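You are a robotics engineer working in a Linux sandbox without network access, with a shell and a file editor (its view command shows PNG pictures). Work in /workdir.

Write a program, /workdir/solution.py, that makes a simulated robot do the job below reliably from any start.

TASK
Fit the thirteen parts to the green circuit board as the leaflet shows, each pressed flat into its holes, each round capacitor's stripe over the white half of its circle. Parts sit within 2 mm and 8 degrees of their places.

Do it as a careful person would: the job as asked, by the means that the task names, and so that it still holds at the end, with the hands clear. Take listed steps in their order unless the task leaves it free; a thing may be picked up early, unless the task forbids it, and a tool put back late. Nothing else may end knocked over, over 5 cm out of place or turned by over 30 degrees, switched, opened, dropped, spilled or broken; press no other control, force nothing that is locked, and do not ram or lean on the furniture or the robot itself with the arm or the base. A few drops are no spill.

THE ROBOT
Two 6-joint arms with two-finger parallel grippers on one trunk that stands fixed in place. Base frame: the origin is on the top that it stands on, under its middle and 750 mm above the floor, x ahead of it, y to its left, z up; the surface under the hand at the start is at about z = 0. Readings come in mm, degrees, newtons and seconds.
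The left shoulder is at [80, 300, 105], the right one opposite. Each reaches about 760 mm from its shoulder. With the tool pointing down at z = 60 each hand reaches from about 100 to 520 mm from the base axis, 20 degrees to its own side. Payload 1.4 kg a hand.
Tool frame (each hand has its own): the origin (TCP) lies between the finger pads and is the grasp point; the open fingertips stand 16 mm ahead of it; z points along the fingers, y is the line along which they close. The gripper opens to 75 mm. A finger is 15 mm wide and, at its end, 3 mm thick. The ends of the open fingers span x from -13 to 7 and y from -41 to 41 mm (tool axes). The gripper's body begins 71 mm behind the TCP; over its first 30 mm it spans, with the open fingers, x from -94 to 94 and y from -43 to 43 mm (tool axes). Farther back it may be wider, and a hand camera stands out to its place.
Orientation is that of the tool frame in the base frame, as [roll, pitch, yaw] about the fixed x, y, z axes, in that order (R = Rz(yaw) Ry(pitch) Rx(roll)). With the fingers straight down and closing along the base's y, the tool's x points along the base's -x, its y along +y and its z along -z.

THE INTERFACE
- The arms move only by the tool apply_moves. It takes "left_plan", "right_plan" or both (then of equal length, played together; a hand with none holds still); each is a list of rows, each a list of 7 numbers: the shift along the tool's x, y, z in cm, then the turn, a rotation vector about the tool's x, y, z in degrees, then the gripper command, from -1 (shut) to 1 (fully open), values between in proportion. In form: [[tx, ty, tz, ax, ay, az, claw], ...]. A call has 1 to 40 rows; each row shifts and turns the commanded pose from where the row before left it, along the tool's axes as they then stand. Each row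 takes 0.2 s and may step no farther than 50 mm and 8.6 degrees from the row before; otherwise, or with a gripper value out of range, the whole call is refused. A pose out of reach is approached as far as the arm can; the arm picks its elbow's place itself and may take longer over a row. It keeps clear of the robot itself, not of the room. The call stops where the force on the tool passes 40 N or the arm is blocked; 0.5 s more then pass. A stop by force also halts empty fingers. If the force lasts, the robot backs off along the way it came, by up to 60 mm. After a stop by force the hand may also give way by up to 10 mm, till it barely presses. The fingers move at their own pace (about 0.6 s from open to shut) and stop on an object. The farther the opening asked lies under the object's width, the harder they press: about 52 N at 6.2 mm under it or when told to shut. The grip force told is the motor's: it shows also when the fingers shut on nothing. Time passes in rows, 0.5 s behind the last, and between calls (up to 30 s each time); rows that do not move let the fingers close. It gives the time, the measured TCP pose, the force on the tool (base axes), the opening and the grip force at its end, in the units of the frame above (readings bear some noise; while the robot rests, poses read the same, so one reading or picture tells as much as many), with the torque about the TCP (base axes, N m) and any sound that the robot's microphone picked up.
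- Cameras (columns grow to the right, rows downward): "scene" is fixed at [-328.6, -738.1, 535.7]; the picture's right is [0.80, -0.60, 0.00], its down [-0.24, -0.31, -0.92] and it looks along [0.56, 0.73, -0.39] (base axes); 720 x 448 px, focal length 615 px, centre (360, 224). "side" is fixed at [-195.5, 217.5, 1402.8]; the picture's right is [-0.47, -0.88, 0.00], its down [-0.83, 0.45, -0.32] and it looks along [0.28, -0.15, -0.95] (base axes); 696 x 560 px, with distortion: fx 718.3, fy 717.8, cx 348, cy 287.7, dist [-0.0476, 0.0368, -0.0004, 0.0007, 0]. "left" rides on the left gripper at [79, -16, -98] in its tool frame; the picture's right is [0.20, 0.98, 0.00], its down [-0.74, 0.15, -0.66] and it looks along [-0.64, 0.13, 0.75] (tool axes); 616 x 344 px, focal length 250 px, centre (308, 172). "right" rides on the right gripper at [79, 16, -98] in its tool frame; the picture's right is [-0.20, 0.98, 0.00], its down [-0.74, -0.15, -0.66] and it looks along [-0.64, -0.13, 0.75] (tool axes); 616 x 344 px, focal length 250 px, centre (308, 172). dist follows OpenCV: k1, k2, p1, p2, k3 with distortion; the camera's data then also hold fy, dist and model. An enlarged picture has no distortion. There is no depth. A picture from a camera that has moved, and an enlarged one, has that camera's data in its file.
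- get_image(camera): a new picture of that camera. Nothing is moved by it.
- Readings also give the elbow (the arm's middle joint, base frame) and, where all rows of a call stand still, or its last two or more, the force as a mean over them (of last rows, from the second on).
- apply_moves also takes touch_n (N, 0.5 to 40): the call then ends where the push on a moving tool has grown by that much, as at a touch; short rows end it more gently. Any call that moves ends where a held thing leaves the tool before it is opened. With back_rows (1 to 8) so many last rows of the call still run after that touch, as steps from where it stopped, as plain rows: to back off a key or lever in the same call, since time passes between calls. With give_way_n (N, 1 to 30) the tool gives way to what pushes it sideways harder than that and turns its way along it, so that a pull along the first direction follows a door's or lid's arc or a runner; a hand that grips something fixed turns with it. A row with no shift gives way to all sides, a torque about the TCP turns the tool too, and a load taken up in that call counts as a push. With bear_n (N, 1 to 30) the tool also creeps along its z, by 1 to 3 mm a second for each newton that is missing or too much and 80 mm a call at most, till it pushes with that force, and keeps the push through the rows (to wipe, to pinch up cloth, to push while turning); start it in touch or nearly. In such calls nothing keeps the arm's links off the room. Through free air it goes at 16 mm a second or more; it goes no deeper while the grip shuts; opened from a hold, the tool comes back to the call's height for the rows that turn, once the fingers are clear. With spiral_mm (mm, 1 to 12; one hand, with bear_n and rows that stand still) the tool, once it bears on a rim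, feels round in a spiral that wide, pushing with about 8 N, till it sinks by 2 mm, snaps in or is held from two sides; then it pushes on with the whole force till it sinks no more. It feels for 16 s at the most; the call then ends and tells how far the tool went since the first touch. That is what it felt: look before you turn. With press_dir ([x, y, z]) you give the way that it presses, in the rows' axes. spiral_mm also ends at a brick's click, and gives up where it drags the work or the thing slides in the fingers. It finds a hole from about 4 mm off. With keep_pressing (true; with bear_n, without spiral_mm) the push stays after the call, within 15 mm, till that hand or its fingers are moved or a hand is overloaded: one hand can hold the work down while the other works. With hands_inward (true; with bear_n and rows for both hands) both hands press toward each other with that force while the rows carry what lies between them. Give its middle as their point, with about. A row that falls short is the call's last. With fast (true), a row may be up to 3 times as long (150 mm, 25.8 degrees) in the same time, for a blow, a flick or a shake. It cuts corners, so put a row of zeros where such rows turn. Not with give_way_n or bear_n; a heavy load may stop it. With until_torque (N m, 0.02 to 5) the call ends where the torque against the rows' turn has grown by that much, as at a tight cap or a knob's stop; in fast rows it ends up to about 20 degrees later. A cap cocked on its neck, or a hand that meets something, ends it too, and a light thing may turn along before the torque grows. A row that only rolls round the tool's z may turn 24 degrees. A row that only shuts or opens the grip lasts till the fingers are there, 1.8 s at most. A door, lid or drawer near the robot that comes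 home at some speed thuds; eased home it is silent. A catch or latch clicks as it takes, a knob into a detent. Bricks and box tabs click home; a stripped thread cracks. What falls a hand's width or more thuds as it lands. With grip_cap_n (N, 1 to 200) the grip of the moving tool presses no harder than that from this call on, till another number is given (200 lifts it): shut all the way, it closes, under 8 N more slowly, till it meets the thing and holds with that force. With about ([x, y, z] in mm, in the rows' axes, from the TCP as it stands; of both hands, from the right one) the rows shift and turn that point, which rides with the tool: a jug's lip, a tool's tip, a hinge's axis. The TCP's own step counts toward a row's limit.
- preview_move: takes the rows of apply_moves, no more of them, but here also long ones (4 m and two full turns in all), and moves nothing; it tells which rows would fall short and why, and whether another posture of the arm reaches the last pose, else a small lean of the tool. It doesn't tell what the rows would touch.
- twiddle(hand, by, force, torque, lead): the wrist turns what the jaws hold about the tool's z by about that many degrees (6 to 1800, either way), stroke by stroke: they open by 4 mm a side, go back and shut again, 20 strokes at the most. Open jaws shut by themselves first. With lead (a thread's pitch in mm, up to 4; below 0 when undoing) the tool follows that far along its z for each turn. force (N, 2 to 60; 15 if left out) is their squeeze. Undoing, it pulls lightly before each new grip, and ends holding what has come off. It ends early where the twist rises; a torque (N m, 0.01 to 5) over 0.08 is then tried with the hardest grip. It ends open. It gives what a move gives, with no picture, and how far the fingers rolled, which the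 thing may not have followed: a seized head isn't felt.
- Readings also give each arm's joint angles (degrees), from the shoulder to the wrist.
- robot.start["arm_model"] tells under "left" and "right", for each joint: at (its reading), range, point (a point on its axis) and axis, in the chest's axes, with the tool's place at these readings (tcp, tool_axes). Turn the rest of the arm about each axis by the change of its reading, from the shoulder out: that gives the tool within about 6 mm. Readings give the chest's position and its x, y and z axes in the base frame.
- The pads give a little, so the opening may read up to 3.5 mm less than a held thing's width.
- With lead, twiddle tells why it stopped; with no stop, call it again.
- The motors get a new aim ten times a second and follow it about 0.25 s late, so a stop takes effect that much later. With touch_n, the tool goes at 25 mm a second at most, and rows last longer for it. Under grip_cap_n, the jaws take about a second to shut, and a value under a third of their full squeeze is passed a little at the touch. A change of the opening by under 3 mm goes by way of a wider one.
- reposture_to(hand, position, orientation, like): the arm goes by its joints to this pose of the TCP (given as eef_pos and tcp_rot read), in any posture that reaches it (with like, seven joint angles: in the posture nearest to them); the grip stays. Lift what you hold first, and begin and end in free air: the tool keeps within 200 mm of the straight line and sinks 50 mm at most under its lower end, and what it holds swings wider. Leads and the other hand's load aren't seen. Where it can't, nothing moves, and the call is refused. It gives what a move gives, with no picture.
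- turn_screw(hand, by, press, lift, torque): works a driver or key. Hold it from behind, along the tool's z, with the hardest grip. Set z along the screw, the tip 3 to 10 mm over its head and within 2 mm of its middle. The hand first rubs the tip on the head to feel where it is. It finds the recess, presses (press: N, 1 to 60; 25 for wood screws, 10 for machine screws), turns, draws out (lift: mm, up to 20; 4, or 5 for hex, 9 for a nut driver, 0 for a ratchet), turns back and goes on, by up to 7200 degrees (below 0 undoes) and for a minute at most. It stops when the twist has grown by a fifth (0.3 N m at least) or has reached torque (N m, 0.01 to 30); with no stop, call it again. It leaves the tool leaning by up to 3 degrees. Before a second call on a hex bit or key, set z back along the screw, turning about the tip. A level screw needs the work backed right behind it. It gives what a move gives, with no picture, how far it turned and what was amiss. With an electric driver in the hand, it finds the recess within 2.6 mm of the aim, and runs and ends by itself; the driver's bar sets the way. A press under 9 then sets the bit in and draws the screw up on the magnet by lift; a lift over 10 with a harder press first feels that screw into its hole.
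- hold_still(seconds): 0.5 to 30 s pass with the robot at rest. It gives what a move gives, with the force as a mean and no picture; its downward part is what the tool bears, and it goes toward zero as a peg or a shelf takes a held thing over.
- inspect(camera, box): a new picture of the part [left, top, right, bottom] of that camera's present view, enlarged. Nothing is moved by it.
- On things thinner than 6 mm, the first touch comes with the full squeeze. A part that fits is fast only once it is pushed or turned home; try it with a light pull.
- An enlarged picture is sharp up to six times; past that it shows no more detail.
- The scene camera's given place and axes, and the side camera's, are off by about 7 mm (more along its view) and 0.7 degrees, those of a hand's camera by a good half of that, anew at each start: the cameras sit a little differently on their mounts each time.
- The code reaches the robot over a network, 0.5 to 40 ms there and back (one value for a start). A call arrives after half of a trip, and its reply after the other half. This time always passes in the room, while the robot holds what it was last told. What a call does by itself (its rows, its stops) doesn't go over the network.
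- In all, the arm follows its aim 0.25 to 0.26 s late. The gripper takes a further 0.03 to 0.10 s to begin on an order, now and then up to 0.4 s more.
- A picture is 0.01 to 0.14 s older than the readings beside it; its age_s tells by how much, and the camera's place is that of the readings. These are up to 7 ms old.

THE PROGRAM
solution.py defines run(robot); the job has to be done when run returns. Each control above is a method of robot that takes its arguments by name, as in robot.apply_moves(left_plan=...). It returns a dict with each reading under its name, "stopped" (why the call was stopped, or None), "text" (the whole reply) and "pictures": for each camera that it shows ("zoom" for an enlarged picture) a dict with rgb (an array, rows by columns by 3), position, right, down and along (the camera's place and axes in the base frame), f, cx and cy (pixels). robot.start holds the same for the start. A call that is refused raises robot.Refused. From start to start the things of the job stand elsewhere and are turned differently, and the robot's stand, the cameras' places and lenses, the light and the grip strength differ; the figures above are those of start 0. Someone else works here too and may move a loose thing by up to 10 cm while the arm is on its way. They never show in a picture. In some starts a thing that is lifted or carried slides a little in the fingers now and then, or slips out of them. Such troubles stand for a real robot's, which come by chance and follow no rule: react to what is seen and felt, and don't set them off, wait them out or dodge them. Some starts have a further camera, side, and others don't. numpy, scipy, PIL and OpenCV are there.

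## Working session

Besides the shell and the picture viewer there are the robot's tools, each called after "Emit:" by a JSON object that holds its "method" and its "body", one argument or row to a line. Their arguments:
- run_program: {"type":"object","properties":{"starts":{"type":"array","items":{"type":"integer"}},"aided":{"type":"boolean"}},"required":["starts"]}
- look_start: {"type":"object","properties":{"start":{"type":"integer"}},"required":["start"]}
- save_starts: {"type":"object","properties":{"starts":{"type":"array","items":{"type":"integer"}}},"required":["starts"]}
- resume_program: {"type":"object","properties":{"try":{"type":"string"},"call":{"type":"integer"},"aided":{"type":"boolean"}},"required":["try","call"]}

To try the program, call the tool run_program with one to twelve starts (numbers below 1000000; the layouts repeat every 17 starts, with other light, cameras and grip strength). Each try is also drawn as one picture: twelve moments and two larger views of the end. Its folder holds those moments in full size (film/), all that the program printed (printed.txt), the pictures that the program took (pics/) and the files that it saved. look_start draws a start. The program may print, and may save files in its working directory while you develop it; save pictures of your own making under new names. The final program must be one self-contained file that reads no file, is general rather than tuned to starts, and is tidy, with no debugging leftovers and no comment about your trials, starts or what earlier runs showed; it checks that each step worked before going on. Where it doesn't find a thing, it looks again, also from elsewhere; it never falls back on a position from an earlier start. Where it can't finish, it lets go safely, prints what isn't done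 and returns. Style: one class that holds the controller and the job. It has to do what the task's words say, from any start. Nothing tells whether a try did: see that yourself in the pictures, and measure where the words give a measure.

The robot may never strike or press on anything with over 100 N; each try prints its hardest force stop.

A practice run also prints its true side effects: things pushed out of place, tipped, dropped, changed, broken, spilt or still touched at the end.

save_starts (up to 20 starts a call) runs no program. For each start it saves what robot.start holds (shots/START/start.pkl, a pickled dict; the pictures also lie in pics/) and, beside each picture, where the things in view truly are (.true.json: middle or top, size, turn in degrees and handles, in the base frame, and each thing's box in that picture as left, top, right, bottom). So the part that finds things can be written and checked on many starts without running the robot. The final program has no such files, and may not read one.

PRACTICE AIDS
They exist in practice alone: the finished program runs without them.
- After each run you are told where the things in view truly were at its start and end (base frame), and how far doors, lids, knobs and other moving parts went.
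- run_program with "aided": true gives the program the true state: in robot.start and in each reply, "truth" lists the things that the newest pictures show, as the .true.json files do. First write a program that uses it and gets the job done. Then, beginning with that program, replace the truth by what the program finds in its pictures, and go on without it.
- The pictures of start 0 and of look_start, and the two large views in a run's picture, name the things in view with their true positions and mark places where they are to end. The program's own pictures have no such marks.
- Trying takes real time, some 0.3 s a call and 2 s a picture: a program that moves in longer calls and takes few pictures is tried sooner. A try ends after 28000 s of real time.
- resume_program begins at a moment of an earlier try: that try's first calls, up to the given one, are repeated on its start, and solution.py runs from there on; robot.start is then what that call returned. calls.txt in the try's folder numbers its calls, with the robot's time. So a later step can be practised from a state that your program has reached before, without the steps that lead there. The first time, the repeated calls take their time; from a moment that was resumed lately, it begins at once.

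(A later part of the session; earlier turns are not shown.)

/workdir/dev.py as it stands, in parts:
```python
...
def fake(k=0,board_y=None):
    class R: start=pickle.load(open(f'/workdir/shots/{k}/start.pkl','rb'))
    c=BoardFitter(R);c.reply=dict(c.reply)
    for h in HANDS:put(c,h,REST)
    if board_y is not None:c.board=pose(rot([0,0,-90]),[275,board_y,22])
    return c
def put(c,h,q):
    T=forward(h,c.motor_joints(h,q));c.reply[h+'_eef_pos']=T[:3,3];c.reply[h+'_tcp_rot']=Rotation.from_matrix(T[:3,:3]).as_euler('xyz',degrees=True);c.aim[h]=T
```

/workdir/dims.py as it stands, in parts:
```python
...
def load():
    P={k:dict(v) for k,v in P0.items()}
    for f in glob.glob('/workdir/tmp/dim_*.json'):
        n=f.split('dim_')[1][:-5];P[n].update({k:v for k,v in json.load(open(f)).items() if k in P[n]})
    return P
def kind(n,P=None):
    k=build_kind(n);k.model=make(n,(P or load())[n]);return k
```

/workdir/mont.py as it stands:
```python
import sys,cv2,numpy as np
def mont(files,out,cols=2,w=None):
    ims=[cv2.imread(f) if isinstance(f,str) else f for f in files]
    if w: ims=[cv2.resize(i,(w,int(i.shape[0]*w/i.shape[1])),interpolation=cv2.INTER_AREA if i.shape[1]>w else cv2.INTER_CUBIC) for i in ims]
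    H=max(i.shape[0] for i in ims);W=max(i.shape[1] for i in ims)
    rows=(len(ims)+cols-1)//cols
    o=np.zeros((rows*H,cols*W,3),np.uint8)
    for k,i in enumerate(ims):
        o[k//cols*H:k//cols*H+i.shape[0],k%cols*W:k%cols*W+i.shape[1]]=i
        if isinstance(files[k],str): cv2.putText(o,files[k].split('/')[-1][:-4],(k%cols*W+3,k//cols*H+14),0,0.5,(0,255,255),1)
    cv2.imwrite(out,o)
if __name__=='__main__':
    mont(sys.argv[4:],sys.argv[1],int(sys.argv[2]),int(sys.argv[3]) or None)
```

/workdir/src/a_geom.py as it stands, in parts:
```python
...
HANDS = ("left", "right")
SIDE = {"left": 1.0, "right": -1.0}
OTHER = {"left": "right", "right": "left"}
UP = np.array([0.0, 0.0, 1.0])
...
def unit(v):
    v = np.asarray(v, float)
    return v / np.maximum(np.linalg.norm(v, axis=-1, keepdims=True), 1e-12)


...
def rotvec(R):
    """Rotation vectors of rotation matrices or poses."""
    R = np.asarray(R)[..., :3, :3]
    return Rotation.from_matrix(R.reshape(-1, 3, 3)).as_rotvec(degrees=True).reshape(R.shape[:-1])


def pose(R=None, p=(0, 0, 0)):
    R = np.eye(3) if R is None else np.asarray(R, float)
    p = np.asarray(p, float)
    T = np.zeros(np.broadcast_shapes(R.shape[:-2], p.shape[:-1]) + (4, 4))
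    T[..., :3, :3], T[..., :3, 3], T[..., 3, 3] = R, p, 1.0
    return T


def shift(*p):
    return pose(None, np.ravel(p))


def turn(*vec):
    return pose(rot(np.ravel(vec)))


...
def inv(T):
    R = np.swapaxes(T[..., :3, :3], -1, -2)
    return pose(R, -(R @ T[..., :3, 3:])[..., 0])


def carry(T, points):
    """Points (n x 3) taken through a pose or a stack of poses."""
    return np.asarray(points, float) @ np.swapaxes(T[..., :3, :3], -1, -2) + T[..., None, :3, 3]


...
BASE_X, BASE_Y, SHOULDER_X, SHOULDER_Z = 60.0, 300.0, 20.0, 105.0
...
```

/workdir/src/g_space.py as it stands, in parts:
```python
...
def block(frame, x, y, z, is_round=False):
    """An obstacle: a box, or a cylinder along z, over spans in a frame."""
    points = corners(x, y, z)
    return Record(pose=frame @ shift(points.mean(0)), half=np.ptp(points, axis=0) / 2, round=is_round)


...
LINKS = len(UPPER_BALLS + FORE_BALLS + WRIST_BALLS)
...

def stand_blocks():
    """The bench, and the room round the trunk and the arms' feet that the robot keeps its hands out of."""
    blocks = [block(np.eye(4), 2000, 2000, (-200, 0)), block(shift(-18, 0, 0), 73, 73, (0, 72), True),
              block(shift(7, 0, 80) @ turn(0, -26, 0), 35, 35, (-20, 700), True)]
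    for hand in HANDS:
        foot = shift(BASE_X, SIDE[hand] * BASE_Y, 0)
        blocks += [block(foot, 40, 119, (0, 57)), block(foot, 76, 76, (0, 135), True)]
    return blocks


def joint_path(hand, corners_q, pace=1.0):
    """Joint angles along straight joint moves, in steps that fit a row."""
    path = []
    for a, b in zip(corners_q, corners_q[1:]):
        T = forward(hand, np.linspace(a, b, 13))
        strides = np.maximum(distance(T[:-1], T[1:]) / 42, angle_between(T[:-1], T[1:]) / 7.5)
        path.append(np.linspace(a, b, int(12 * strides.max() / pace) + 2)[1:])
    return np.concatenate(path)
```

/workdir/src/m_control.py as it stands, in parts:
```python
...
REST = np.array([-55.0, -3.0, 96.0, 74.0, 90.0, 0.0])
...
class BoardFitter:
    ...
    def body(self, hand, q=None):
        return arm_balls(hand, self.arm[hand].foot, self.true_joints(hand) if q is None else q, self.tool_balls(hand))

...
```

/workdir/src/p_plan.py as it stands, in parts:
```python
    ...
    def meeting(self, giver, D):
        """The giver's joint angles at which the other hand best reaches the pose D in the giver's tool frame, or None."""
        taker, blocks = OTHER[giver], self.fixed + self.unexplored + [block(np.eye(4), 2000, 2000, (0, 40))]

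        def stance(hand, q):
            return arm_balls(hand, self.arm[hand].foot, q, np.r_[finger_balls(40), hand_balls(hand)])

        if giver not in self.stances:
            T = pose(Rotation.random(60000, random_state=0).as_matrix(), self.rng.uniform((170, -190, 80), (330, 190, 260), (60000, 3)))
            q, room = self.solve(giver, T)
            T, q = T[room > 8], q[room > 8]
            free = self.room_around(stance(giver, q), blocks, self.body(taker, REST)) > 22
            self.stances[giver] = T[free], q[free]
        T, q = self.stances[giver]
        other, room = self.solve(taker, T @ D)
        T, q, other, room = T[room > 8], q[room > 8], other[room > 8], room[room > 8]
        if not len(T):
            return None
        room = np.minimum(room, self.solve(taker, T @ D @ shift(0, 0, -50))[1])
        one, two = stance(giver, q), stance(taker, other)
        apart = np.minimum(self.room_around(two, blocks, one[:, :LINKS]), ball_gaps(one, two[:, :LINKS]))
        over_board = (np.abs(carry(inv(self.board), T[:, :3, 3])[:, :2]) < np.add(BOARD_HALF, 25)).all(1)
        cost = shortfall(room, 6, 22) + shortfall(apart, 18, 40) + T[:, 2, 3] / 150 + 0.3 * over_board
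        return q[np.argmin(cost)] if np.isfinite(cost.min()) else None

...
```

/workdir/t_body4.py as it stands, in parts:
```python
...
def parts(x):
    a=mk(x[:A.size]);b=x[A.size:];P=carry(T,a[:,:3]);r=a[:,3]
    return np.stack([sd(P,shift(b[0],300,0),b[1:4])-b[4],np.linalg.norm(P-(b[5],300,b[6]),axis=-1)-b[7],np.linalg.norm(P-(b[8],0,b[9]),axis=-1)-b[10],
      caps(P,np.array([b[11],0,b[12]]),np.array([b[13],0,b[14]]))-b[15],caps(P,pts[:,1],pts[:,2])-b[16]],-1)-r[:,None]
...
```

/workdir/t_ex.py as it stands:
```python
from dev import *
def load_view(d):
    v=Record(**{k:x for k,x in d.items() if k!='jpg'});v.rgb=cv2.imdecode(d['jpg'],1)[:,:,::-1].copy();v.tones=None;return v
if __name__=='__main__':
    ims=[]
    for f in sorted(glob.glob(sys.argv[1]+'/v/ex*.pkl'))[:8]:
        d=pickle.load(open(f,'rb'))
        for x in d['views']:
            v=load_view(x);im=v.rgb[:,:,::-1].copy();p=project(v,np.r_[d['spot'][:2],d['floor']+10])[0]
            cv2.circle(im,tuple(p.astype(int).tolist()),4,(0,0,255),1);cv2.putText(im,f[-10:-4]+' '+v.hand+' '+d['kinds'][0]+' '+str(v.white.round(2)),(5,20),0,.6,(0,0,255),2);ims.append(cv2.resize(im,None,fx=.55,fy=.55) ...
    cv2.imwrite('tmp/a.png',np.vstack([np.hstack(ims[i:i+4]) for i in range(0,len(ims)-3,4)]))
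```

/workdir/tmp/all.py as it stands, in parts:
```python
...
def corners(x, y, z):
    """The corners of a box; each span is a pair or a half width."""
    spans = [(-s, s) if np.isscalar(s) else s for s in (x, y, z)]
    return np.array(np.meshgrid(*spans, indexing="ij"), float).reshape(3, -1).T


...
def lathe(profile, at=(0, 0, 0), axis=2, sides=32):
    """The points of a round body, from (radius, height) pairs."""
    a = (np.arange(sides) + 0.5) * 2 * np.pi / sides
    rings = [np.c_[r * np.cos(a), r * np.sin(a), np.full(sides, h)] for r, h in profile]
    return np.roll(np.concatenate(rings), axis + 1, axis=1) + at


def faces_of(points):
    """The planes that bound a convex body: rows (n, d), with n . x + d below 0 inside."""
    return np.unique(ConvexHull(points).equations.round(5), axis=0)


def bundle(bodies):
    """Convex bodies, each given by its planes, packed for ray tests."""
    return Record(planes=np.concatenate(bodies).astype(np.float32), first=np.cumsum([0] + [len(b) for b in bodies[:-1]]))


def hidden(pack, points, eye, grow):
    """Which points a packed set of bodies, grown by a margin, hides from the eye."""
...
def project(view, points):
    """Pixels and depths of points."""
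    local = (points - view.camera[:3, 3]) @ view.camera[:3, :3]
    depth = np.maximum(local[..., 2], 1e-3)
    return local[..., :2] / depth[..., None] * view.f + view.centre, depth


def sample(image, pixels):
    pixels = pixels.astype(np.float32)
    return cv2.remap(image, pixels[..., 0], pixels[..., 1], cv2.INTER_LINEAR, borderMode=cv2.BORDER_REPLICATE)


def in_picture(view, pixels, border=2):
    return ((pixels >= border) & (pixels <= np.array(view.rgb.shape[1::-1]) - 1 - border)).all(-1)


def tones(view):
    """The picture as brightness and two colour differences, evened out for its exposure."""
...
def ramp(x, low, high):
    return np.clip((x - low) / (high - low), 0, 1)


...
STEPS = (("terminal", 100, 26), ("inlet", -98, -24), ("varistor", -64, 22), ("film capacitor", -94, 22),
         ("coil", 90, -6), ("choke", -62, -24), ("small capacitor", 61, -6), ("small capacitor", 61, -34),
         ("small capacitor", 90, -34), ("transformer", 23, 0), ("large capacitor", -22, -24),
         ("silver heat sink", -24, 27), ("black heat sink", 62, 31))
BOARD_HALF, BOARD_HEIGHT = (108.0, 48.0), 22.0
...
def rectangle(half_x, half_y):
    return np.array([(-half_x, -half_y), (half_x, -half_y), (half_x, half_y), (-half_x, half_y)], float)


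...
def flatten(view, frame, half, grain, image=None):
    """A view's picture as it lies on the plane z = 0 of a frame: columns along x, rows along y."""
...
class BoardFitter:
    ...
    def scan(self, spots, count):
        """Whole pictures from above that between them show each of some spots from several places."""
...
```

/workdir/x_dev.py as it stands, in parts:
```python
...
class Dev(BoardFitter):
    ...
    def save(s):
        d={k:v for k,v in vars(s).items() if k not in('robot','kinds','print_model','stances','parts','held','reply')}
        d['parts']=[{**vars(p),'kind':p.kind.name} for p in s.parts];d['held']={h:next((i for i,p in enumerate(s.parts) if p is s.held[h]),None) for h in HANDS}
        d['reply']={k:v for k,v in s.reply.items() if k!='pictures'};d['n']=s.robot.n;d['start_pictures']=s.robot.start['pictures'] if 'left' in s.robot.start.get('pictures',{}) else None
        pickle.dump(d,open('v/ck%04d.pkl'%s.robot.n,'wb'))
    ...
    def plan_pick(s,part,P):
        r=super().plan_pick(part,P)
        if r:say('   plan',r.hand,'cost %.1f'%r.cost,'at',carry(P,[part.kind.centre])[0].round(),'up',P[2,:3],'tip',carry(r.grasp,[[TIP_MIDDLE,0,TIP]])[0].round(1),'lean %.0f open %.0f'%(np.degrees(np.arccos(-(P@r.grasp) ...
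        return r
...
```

```bash
cd /workdir && grep -n -B3 "no hand can take\|no free spot" runs/020_start*/log.txt | grep -v "^--" | cut -c1-200 | grep "examine\|TROUBLE\|=====" | head -40
```

```text
runs/020_start37/log.txt-89-[290 454s cpu 19] ========= film capacitor
runs/020_start37/log.txt:91:  TROUBLE Missing no hand can take the film capacitor @ ['advance', 'pick', 'pick']
runs/020_start37/log.txt-92-[296 468s cpu 19] examine [372. 256.   4.] film capacitor [374. 255.   5.] up [ 1. -0. -0.] sup 0.73 col 0.99 score 236 lead 20.6
runs/020_start37/log.txt:94:  TROUBLE Missing no hand can take the film capacitor @ ['advance', 'pick', 'pick']
runs/020_start37/log.txt-95-[300 473s cpu 20] examine [372. 256.   5.] film capacitor [374. 254.   4.] up [-1.    0.01 -0.01] sup 0.67 col 0.98 score 229 lead 43.4
runs/020_start37/log.txt:97:  TROUBLE Missing no hand can take the film capacitor @ ['advance', 'pick', 'pick']
runs/020_start39/log.txt-61-[246 391s cpu 18] ========= varistor
runs/020_start39/log.txt:63:  TROUBLE Missing no hand can take the varistor @ ['advance', 'pick', 'pick']
runs/020_start39/log.txt-64-[250 396s cpu 18] examine [174. 263.   4.] varistor [175. 262.   4.] up [-1.   -0.05  0.  ] sup 0.62 col 0.94 score 163 lead 32.4
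runs/020_start39/log.txt:66:  TROUBLE Missing no hand can take the varistor @ ['advance', 'pick', 'pick']
runs/020_start39/log.txt-67-[254 402s cpu 19] examine [174. 264.   4.] varistor [175. 260.   3.] up [ 1.   -0.02 -0.01] sup 0.74 col 0.94 score 183 lead 29.2
runs/020_start39/log.txt:69:  TROUBLE Missing no hand can take the varistor @ ['advance', 'pick', 'pick']
runs/020_start40/log.txt-67-[256 432s cpu 22] ========= varistor
runs/020_start40/log.txt:69:  TROUBLE Missing no hand can take the varistor @ ['advance', 'pick', 'pick']
runs/020_start40/log.txt-70-[260 437s cpu 22] examine [363.  76.   4.] varistor [366.  76.   2.] up [-1.   -0.01 -0.  ] sup 0.75 col 0.96 score 204 lead 30.0
runs/020_start40/log.txt:72:  TROUBLE Missing no hand can take the varistor @ ['advance', 'pick', 'pick']
runs/020_start40/log.txt-73-[264 441s cpu 22] examine [364.  76.   2.] varistor [368.  77.   3.] up [ 1.   -0.01 -0.  ] sup 0.65 col 0.84 score 156 lead 50.4
runs/020_start40/log.txt:75:  TROUBLE Missing no hand can take the varistor @ ['advance', 'pick', 'pick']
runs/020_start40/log.txt-77-[265 443s cpu 22] ========= film capacitor
runs/020_start40/log.txt:79:  TROUBLE Missing no hand can take the film capacitor @ ['advance', 'pick', 'pick']
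runs/020_start40/log.txt-80-[269 449s cpu 23] examine [28. 69.  6.] film capacitor [29. 70.  7.] up [ 1.    0.   -0.01] sup 0.79 col 0.97 score 270 lead 17.0
runs/020_start40/log.txt:82:  TROUBLE Missing no hand can take the film capacitor @ ['advance', 'pick', 'pick']
runs/020_start40/log.txt-83-[273 454s cpu 23] examine [28. 68.  7.] film capacitor [29. 71.  3.] up [-1.    0.   -0.02] sup 0.81 col 0.86 score 260 lead 30.2
runs/020_start40/log.txt:85:  TROUBLE Missing no hand can take the film capacitor @ ['advance', 'pick', 'pick']
```

```bash
cd /workdir && cat > t_ck.py <<'EOF'
from dev import *
from t_ex import load_view
def restore(f):
    d=pickle.load(open(f,'rb'));c=fake();d.pop('n');d.pop('start_pictures');vars(c).update(d)
    c.parts=[Record(**{**p,'kind':c.kinds[p['kind']]}) for p in d['parts']];c.held={h:None if i is None else c.parts[i] for h,i in d['held'].items()};c.fixed=stand_blocks();return c
if __name__=='__main__':
  import time
  for s in map(int,sys.argv[2:]):
    fs=sorted(glob.glob(f'runs/{sys.argv[1]}_start{s}/v/ck*.pkl'))
    if len(fs)<2:continue
    c=restore(fs[1]);print('==',s,'board',c.board[:3,3])
    for h in HANDS:put(c,h,REST)
    for p in c.parts:
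        p.slot=next(shift(u,v,0) for n,u,v in STEPS if n==p.kind.name);t=time.time();r=c.plan_pick(p,p.pose)
        if not r or r.cost>9:print('  ',p.kind.name,carry(p.pose,[p.kind.centre])[0].round(),'board uv',carry(inv(c.board)@p.pose,[p.kind.centre])[0].round(),p.pose[2,:3],r and (r.hand,round(r.cost,1)))
EOF
export OMP_NUM_THREADS=1; python3 t_ck.py 020 34 36 37 39 40 43
```

```text
== 34 board [277.41 -70.15  21.88]Traceback (most recent call last):
  File "/workdir/t_ck.py", line 14, in <module>
    p.slot=next(shift(u,v,0) for n,u,v in STEPS if n==p.kind.name);t=time.time();r=c.plan_pick(p,p.pose)
                                                                                   ~~~~~~~~~~~^^^^^^^^^^
  File "/workdir/tmp/all.py", line 1804, in plan_pick
    handover = self.plan_handover(hand, part, option.poses[k], option.cost[k])
  File "/workdir/tmp/all.py", line 1781, in plan_handover
    joints = self.meeting(giver, inv(given[a]) @ taken[b])
  File "/workdir/tmp/all.py", line 1762, in meeting
    apart = np.minimum(self.room_around(two, blocks, one[:, :LINKS]), ball_gaps(one, two[:, :LINKS]))
                       ~~~~~~~~~~~~~~~~^^^^^^^^^^^^^^^^^^^^^^^^^^^^^
  File "/workdir/tmp/all.py", line 1368, in room_around
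    other = other + (np.arange(len(other)) < LINKS)[:, None] * (0, 0, 0, 20)
            ~~~~~~^~~~~~~~~~~~~~~~~~~~~~~~~~~~~~~~~~~~~~~~~~~~~~~~~~~~~~~~~~
ValueError: operands could not be broadcast together with shapes (286,12,4) (286,4) 
```

```bash
cd /workdir && sed -i 's/other = other + (np.arange(len(other)) < LINKS)/other = other + (np.arange(other.shape[-2]) < LINKS)/' src/m_control.py && sed -i 's/cost = shortfall(room, 6, 22) + shortfall(apart, 18, 40)/cost = shortfall(room, 6, 22) + shortfall(apart, 6, 30)/; s/ball_gaps(one, two\[:, :LINKS\]))/ball_gaps(one, two[:, :LINKS]) - 20)/' src/p_plan.py; export OMP_NUM_THREADS=1; python3 t_ck.py 020 34 36 37 39 40 43
```

```text
== 34 board [277.41 -70.15  21.88]
   coil [ 345. -214.    7.] board uv [144.  68. -15.] [-0.07 -1.   -0.  ] ('right', np.float64(18.2))
   terminal [ 203. -138.   11.] board uv [ 68. -75. -11.] [-0.44  0.14 -0.89] ('right', np.float64(10.7))
   varistor [370. -27.   4.] board uv [-43.  93. -18.] [-1.   -0.   -0.01] ('left', np.float64(16.4))
== 36 board [275.39 131.62  22.16]
   terminal [355.  -3.   7.] board uv [135.  80. -15.] [-1.    0.   -0.01] ('left', np.float64(9.4))
   silver heat sink [155. 342.   7.] board uv [-211. -121.  -15.] [-0.01  1.    0.  ] None
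== 37 board [275.07 132.74  21.87]
   film capacitor [372. 256.   4.] board uv [-123.   98.  -18.] [-1.  0. -0.] None
   inlet [223. 281.   8.] board uv [-148.  -52.  -13.] [0.33 0.   0.94] ('left', np.float64(18.5))
   silver heat sink [118. 434.   6.] board uv [-302. -156.  -16.] [-0.01  1.   -0.  ] ('left', np.float64(11.7))
== 39 board [279.15 174.25  21.91]
   black heat sink [ 384. -153.   12.] board uv [325. 111. -10.] [0.44 0.89 0.09] ('left', np.float64(11.5))
   small capacitor [219.  32.   6.] board uv [143. -58. -16.] [-0.02 -1.   -0.  ] None
   varistor [174. 263.   4.] board uv [ -87. -107.  -18.] [-1.   -0.01  0.  ] None
   film capacitor [295. 325.   4.] board uv [-151.   13.  -18.] [1. 0. 0.] ('left', np.float64(15.7))
== 40 board [269.03 -71.44  22.11]
   small capacitor [ 111. -229.    6.] board uv [ 157. -158.  -16.] [-0.03 -1.    0.01] None
   film capacitor [28. 69.  6.] board uv [-140. -240.  -16.] [-1. -0.  0.] None
   varistor [363.  76.   4.] board uv [-147.   94.  -18.] [ 1.   -0.02  0.  ] None
== 43 board [282.89  37.24  21.69]
```

```bash
cd /workdir && cat > t_sv.py <<'EOF'
from t_ck import *
def scan_of(d):
    c=restore(sorted(glob.glob(d+'/v/ck*.pkl'))[0]);return c,[load_view(x) for x in pickle.load(open(d+'/scan.pkl','rb'))]
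if __name__=='__main__':
    c,vs=scan_of(sys.argv[1]);mont([v.rgb[:,:,::-1] for v in vs[:15]],'tmp/a.png',3,460)
    F=shift(260,c.board[1,3],float(sys.argv[2]))@turn(0,0,-90)@turn(180,0,0);fl=[]
    for v in vs:
        own=~hidden(v.screens[0][1],carry(inv(v.tool)@v.camera,np.dstack([(np.stack(np.meshgrid(np.arange(0,616,4),np.arange(0,344,4)),-1)-v.centre)/v.f,np.ones((86,154))]).reshape(-1,3)*300),carry(inv(v.tool),[v.camera[:3,3]])[0],4).reshape(86,154)
        m=flatten(v,F,(560,320),.8,cv2.resize(own.astype(np.uint8),(616,344),interpolation=0));f=flatten(v,F,(560,320),.8).astype(np.float32);f[m==0]=np.nan;fl.append(f)
    im=np.nan_to_num(np.nanmedian(fl,0)).astype(np.uint8);cv2.imwrite('tmp/b.png',im[:,:,::-1])
EOF
export OMP_NUM_THREADS=1; python3 t_sv.py runs/020_start39 8 2>&1 | grep -v Warn
```

```text
  im=np.nan_to_num(np.nanmedian(fl,0)).astype(np.uint8);cv2.imwrite('tmp/b.png',im[:,:,::-1])
```

View /workdir/tmp/a.png

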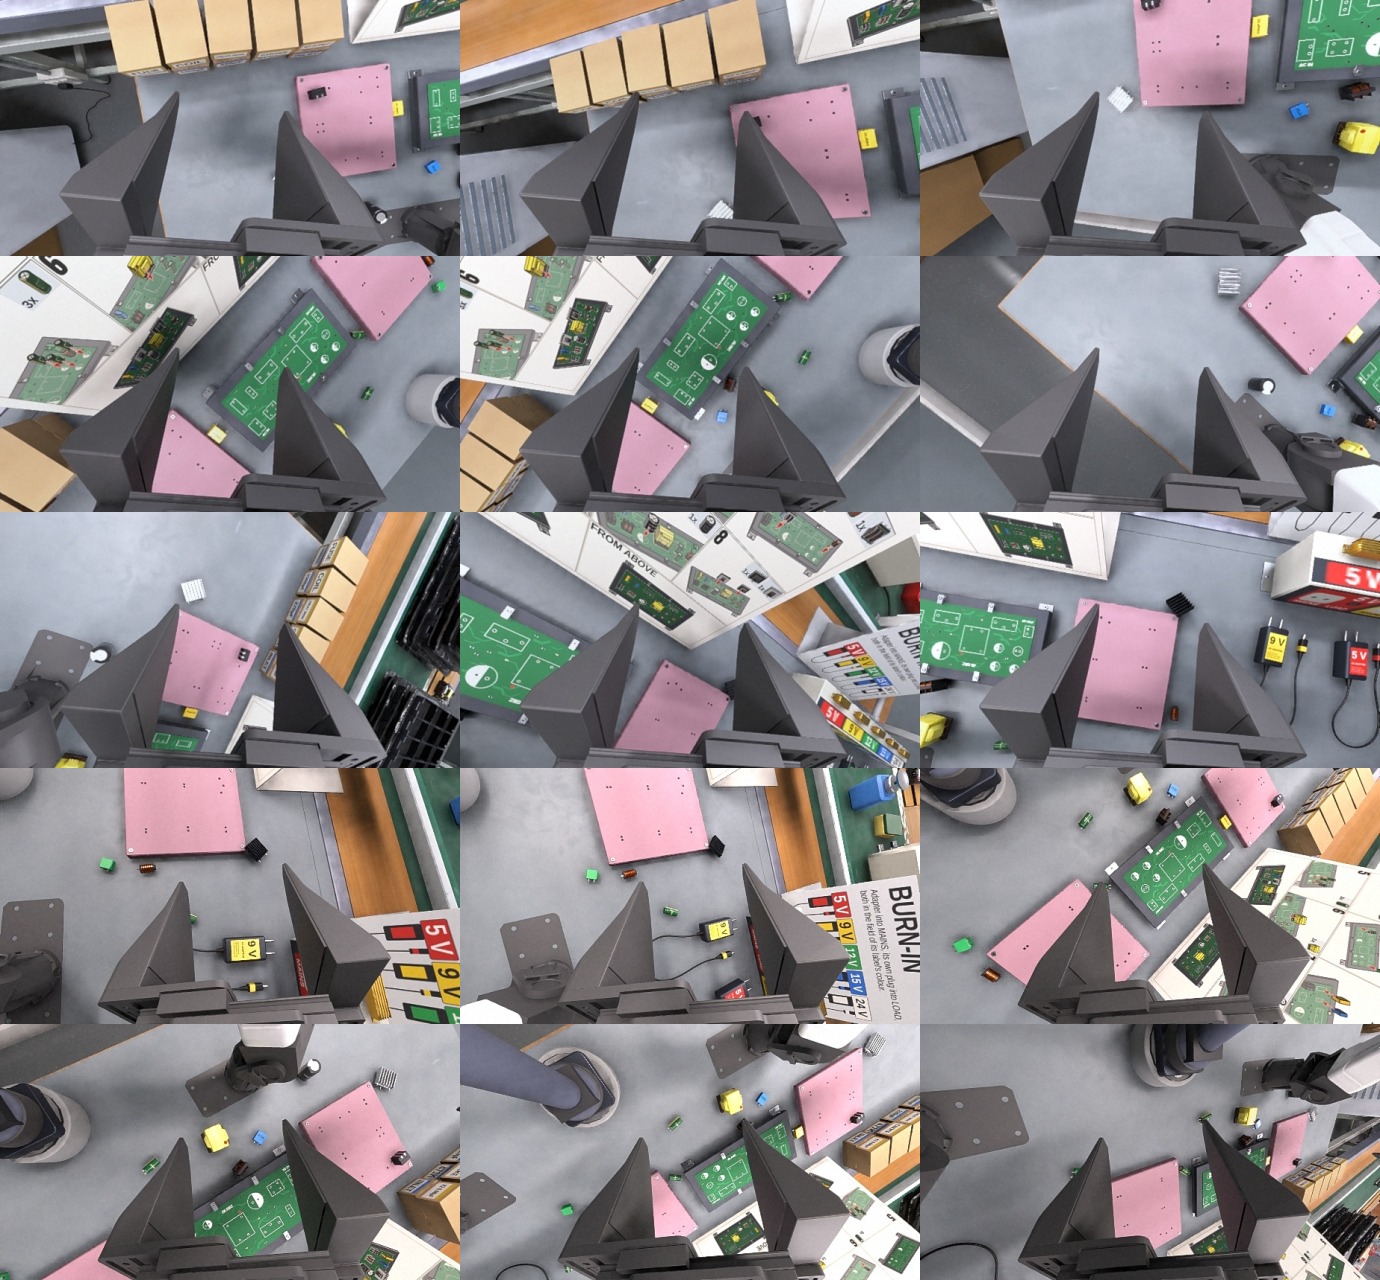

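View /workdir/tmp/b.png

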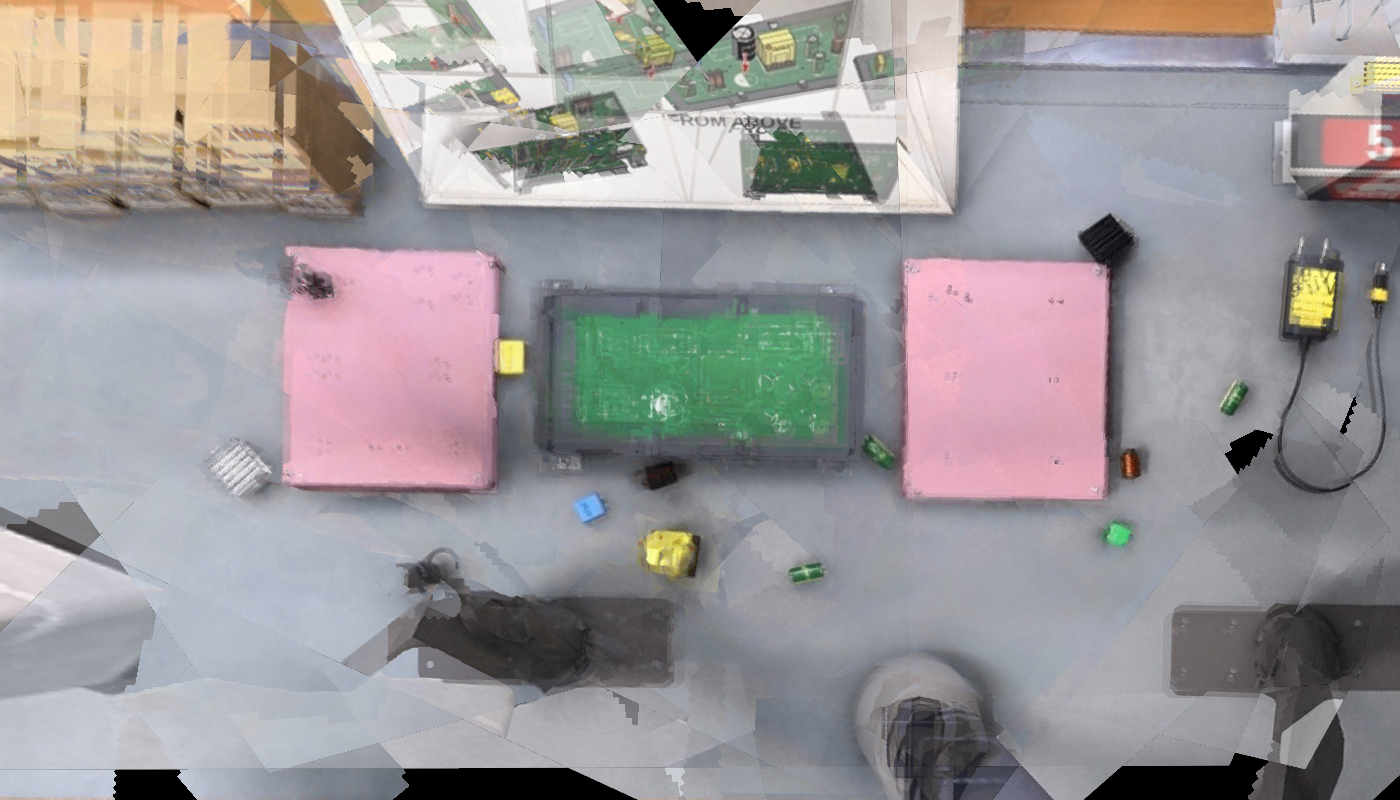

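```bash
cd /workdir && cat >> t_sv.py <<'EOF'
EOF
cat > t_sv2.py <<'EOF'
from t_sv import *
import warnings;warnings.simplefilter('ignore')
def ortho(vs,F,half,g):
    fl=[]
    for v in vs:
        if not hasattr(v,'own'):v.own=cv2.resize((~hidden(v.screens[0][1],carry(inv(v.tool)@v.camera,np.dstack([(np.stack(np.meshgrid(np.arange(0,616,4),np.arange(0,344,4)),-1)-v.centre)/v.f,np.ones((86,154))]).reshape(-1,3)*300),carry(inv(v.tool),[v.camera[:3,3]])[0],4)).reshape(86,154).astype(np.uint8),(616,344),interpolation=0)
        m=flatten(v,F,half,g,v.own);f=flatten(v,F,half,g).astype(np.float32);f[m==0]=np.nan;fl.append(f)
    im=np.nan_to_num(np.nanmedian(fl,0));return (255*(im[:,:,::-1]/255)**.7).astype(np.uint8).copy()
def grid(im,half,g,step=20):
    for a in range(-int(half[0])//step*step+step,int(half[0]),step):x=int((a+half[0])/g);cv2.line(im,(x,0),(x,8),(0,0,255));cv2.putText(im,str(a),(x-8,18),0,.3,(0,0,255))
    for a in range(-int(half[1])//step*step+step,int(half[1]),step):y=int((a+half[1])/g);cv2.line(im,(0,y),(8,y),(0,0,255));cv2.putText(im,str(-a),(10,y+3),0,.3,(0,0,255))
    return im
if __name__=='__main__':
  ims=[]
  for s in (34,43):
    c,vs=scan_of(f'runs/020_start{s}')
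    for z in (-2,-21):ims.append(grid(ortho(vs,c.board@shift(0,0,z)@turn(180,0,0),(160,100),.46),(160,100),.46))
  c,vs=scan_of(f'runs/020_start39')
  ims.append(grid(ortho(vs,c.arm['right'].foot@shift(60,-300,3)@turn(0,0,-90)@turn(180,0,0),(160,100),.46),(160,100),.46))
  ims.append(grid(ortho(vs,shift(0,0,0)@turn(0,0,-90)@turn(180,0,0),(160,100),.46),(160,100),.46))
  mont(ims,'tmp/a.png',2)
EOF
export OMP_NUM_THREADS=1; python3 t_sv2.py
```

```text
(no output)
```

View /workdir/tmp/a.png

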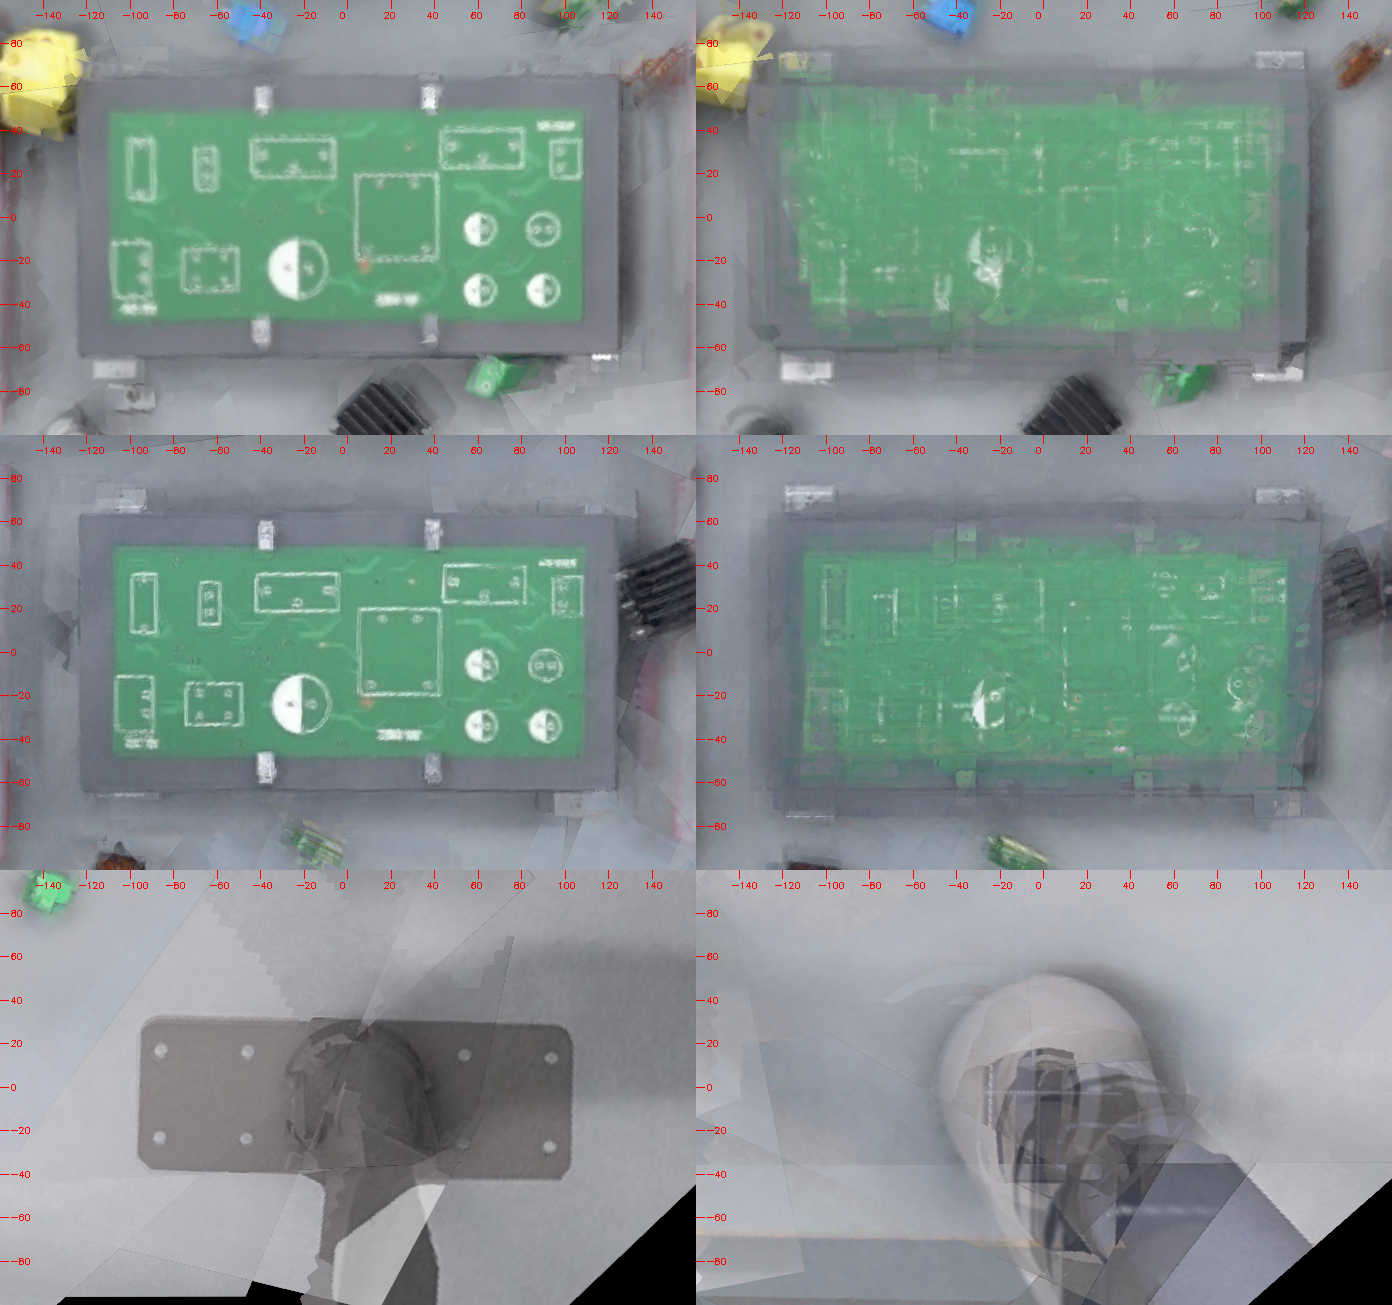

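```bash
cd /workdir && python3 - <<'EOF'
s=open('src/g_space.py').read()
a=s.index('def stand_blocks');b=s.index('def joint_path')
s=s[:a]+'''def stand_blocks():
    """The bench, the trunk and the arms' feet."""
    blocks = [block(np.eye(4), 2000, 2000, (-200, 0)), block(np.eye(4), 54, 54, (0, 55), True),
              block(shift(7, 0, 80) @ turn(0, -26, 0), 35, 35, (-40, 700), True)]
    for hand in HANDS:
        foot = shift(BASE_X, SIDE[hand] * BASE_Y, 0)
        blocks += [block(foot, 44, 104, (0, 5)), block(foot, 48, 48, (0, 140), True)]
    return blocks


def guard_blocks():
    """Roughly the room round the trunk and the arms' feet that the robot keeps its hands out of."""
    blocks = [block(shift(-13, 0, 0), 68, 68, (0, 72), True)]
    for hand in HANDS:
        foot = shift(BASE_X, SIDE[hand] * BASE_Y, 0)
        blocks += [block(foot, 40, 119, (0, 57)), block(foot, 76, 76, (0, 130), True)]
    return blocks


'''+s[b:]
open('src/g_space.py','w').write(s)
EOF
cat > src/j_bench.py <<'EOF'


# ---------------------------------------------------------------- a map of the bench

HOLDER_HALF, PLATE_HEIGHT, CELL = (123.5, 63.5), 14.0, 3.0


def holder_blocks(board):
    """The board's holder and the four tabs that fix it to the bench."""
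    tabs = [block(board @ shift(u, v, -BOARD_HEIGHT), 13, 7, (0, 2.5)) for u, v in rectangle(109, 70)]
    return [block(board, *HOLDER_HALF, (-BOARD_HEIGHT, 0))] + tabs


def bench_cells(board):
    """The middles of the map's cells: rows along x, columns along y."""
    return np.stack(np.meshgrid(np.arange(-45, 560, CELL), board[1, 3] + np.arange(-600, 600, CELL), 0.0, indexing="ij"), -1)[:, :, 0]


def covered(b, points, margin=0.0):
    """Which points lie over or under an upright block."""
    local = np.abs((points - b.pose[:3, 3]) @ b.pose[:3, :2])
    return np.linalg.norm(local, axis=-1) < b.half[0] + margin if b.round else (local < b.half[:2] + margin).all(-1)


def block_screen(b):
    side = lathe([(b.half[0], -b.half[2]), (b.half[0], b.half[2])], sides=10) if b.round else corners(*b.half)
    return b.pose, bundle([faces_of(side)])


def sight_weights(view, cells, screens):
    """The pixels at which a view shows the cells, and how much it counts for each."""
    pixels, depth = project(view, cells)
    shown = in_picture(view, pixels, 3) & (depth > 40)
    eye = view.camera[:3, 3]
    rays = cells - eye
    weight = ramp(-unit(rays)[..., 2], 0.35, 0.85) * ramp(np.linalg.norm(rays, axis=-1), 800, 350)
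    shown &= weight > 0
    along = unit(rays[shown]) @ (view.arms[:, :3] - eye).T
    shown[shown] = ((along < 0) | (((view.arms[:, :3] - eye) ** 2).sum(1) - along ** 2 > view.arms[:, 3] ** 2)).all(1)
    for grow, some in ((3.0, view.screens), (0.5, screens)):
        for frame, pack in some:
            back = inv(frame)
            shown[shown] = ~hidden(pack, carry(back, cells[shown]), carry(back, [eye])[0], grow)
    return pixels, weight * shown


def pinkness(view):
    """How much each pixel looks like the foam plates beside the board."""
    light, red, yellow = cv2.split(tones(view))
    return ramp(red / light, 0.04, 0.08) * ramp(red / light, 0.3, 0.24) * ramp(np.abs(yellow / light), 0.1, 0.06) * ramp(light, 0.7, 0.9)


def find_plates(views, cells):
    cells = cells + PLATE_HEIGHT * UP
    votes, total = np.zeros((2, *cells.shape[:2]))
    for view in views:
        pixels, weight = sight_weights(view, cells, [])
        votes += weight * sample(pinkness(view), pixels)
        total += weight
    share = cv2.resize(votes / (total + 0.02), None, fx=3, fy=3)
    pink = cv2.morphologyEx((share > 0.62).astype(np.uint8), cv2.MORPH_OPEN, np.ones((25, 25)))
    plates = []
    for outline in cv2.findContours(pink, cv2.RETR_EXTERNAL, cv2.CHAIN_APPROX_SIMPLE)[0]:
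        if cv2.contourArea(outline) * (CELL / 3) ** 2 > 8000:
            middle, sides, angle = cv2.minAreaRect(outline[:, 0, ::-1])
            frame = shift(*(cells[0, 0, :2] + (np.array(middle) - 1) * CELL / 3), 0) @ turn(0, 0, angle)
            plates.append(block(frame, *(np.array(sides) + 2) * CELL / 6, (0, PLATE_HEIGHT)))
    return plates


def chart_bench(views, cells, plates, known):
    """For each cell: how much it differs from the bare bench or plate in the views, how well it is seen, and how pale it is."""
    on_plate = np.any([covered(b, cells) for b in plates] + [np.zeros(cells.shape[:2], bool)], axis=0)
    cells = cells + UP * (3 + PLATE_HEIGHT * on_plate[..., None])
    screens = [block_screen(b) for b in plates + known]
    odd, pale, total = np.zeros((3, *on_plate.shape))
    for view in views:
        pixels, weight = sight_weights(view, cells, screens)
        slopes = np.sqrt(sum((cv2.Sobel(tones(view), cv2.CV_32F, *d, scale=0.125) ** 2).sum(-1) for d in ((1, 0), (0, 1))))
        rough = sample(cv2.blur(slopes, (3, 3)), pixels)
        shade = sample(tones(view), pixels)
        light, tint = shade[..., 0], shade[..., 1:] / shade[..., :1]
        for floor in (on_plate, ~on_plate):
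            usual = floor & (weight > 0) & (cells[..., 0] < 380) & (rough < 0.02)
            if usual.sum() < 150:
                continue
            change, level = tint - np.median(tint[usual], axis=0), light / np.median(light[usual])
            off = np.maximum.reduce([ramp(np.linalg.norm(change, axis=-1), 0.04, 0.08), ramp(rough / light, 0.02, 0.04), ramp(level, 0.72, 0.6)])
            cream = ramp(level, 1.05, 1.15) * ramp(change[..., 1], 0.015, 0.035) * ramp(change[..., 1], 0.14, 0.1)
            odd += weight * floor * np.maximum(off, cream)
            pale += weight * floor * cream
            total += weight * floor
    return Record(cells=cells, odd=(odd + 0.02) / (total + 0.02), pale=pale / (total + 0.02), seen=total)
EOF
cat > t_sv3.py <<'EOF'
from t_sv import *
import time
def arms_of(c,v):return np.r_[c.body(v.hand,v.q)[:LINKS-2],c.body(OTHER[v.hand],np.array([-35.0, -32.0, 112.0, 72.0, 90.0, 0.0]))]
if __name__=='__main__':
  ims=[]
  for s in sys.argv[1:]:
    c,vs=scan_of(f'runs/020_start{s}')
    for v in vs:v.arms=arms_of(c,v)
    t=time.time();cells=bench_cells(c.board);pl=find_plates(vs,cells);t1=time.time();m=chart_bench(vs,cells,pl,holder_blocks(c.board)+c.fixed[1:]);print(s,'%.1f %.1f'%(t1-t,time.time()-t1))
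    for p in pl:print('   ',(inv(c.board)@p.pose)[:3,3],p.half*2,rotvec(inv(c.board)@p.pose)[2])
    im=np.dstack([m.odd*(1-m.pale),m.odd,m.odd*(m.seen>.02)])*255;ims.append(cv2.resize(im[::-1,::-1].astype(np.uint8),None,fx=1.7,fy=1.7))
  mont(ims,'tmp/a.png',2)
EOF
export OMP_NUM_THREADS=1; python3 t_sv3.py 34 35 36 37 38 39 40 43
```

```text
34 0.7 1.3
    [245.     0.25 -14.88] [166. 189.  14.] -179.9625621895161
    [-246.03    0.17  -14.88] [191.02 166.93  14.  ] 90.62206835943792
35 0.6 1.3
    [-245.      0.38  -14.62] [168. 190.  14.] -179.9185583060002
    [245.92  -1.47 -14.62] [167.54 188.31  14.  ] 179.61182194302327
36 0.7 1.4
    [-246.      0.32  -15.16] [189. 166.  14.] 89.95127549306399
    [245.    -0.09 -15.16] [166. 189.  14.] 179.95127549306397
37 0.6 1.3
    [244.    -0.73 -14.87] [189. 168.  14.] 89.72795604515117
    [-246.     -0.4   -14.87] [166. 191.  14.] 179.72795604515116
38 0.6 1.4
    [-245.     -1.4   -15.23] [164. 188.  14.] -179.57865378766317
    [244.72  -0.   -15.23] [166.64 189.02  14.  ] 179.8367209681962
39 0.7 1.5
    [-245.45   -1.5   -14.91] [164.24 190.46  14.  ] -179.73348524342998
    [244.02   0.93 -14.91] [170. 190.  14.] -179.04320814382064
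40 0.7 1.4
    [245.     0.14 -15.11] [189. 164.  14.] 89.92117690225193
    [-245.     -0.69  -15.11] [188. 164.  14.] 89.92117690225193
43 0.7 1.4
    [244.52  -0.53 -14.69] [189.7  166.05  14.  ] 89.8962999069868
    [-245.28    1.51  -14.69] [186.23 167.66  14.  ] 89.81727812530384
```

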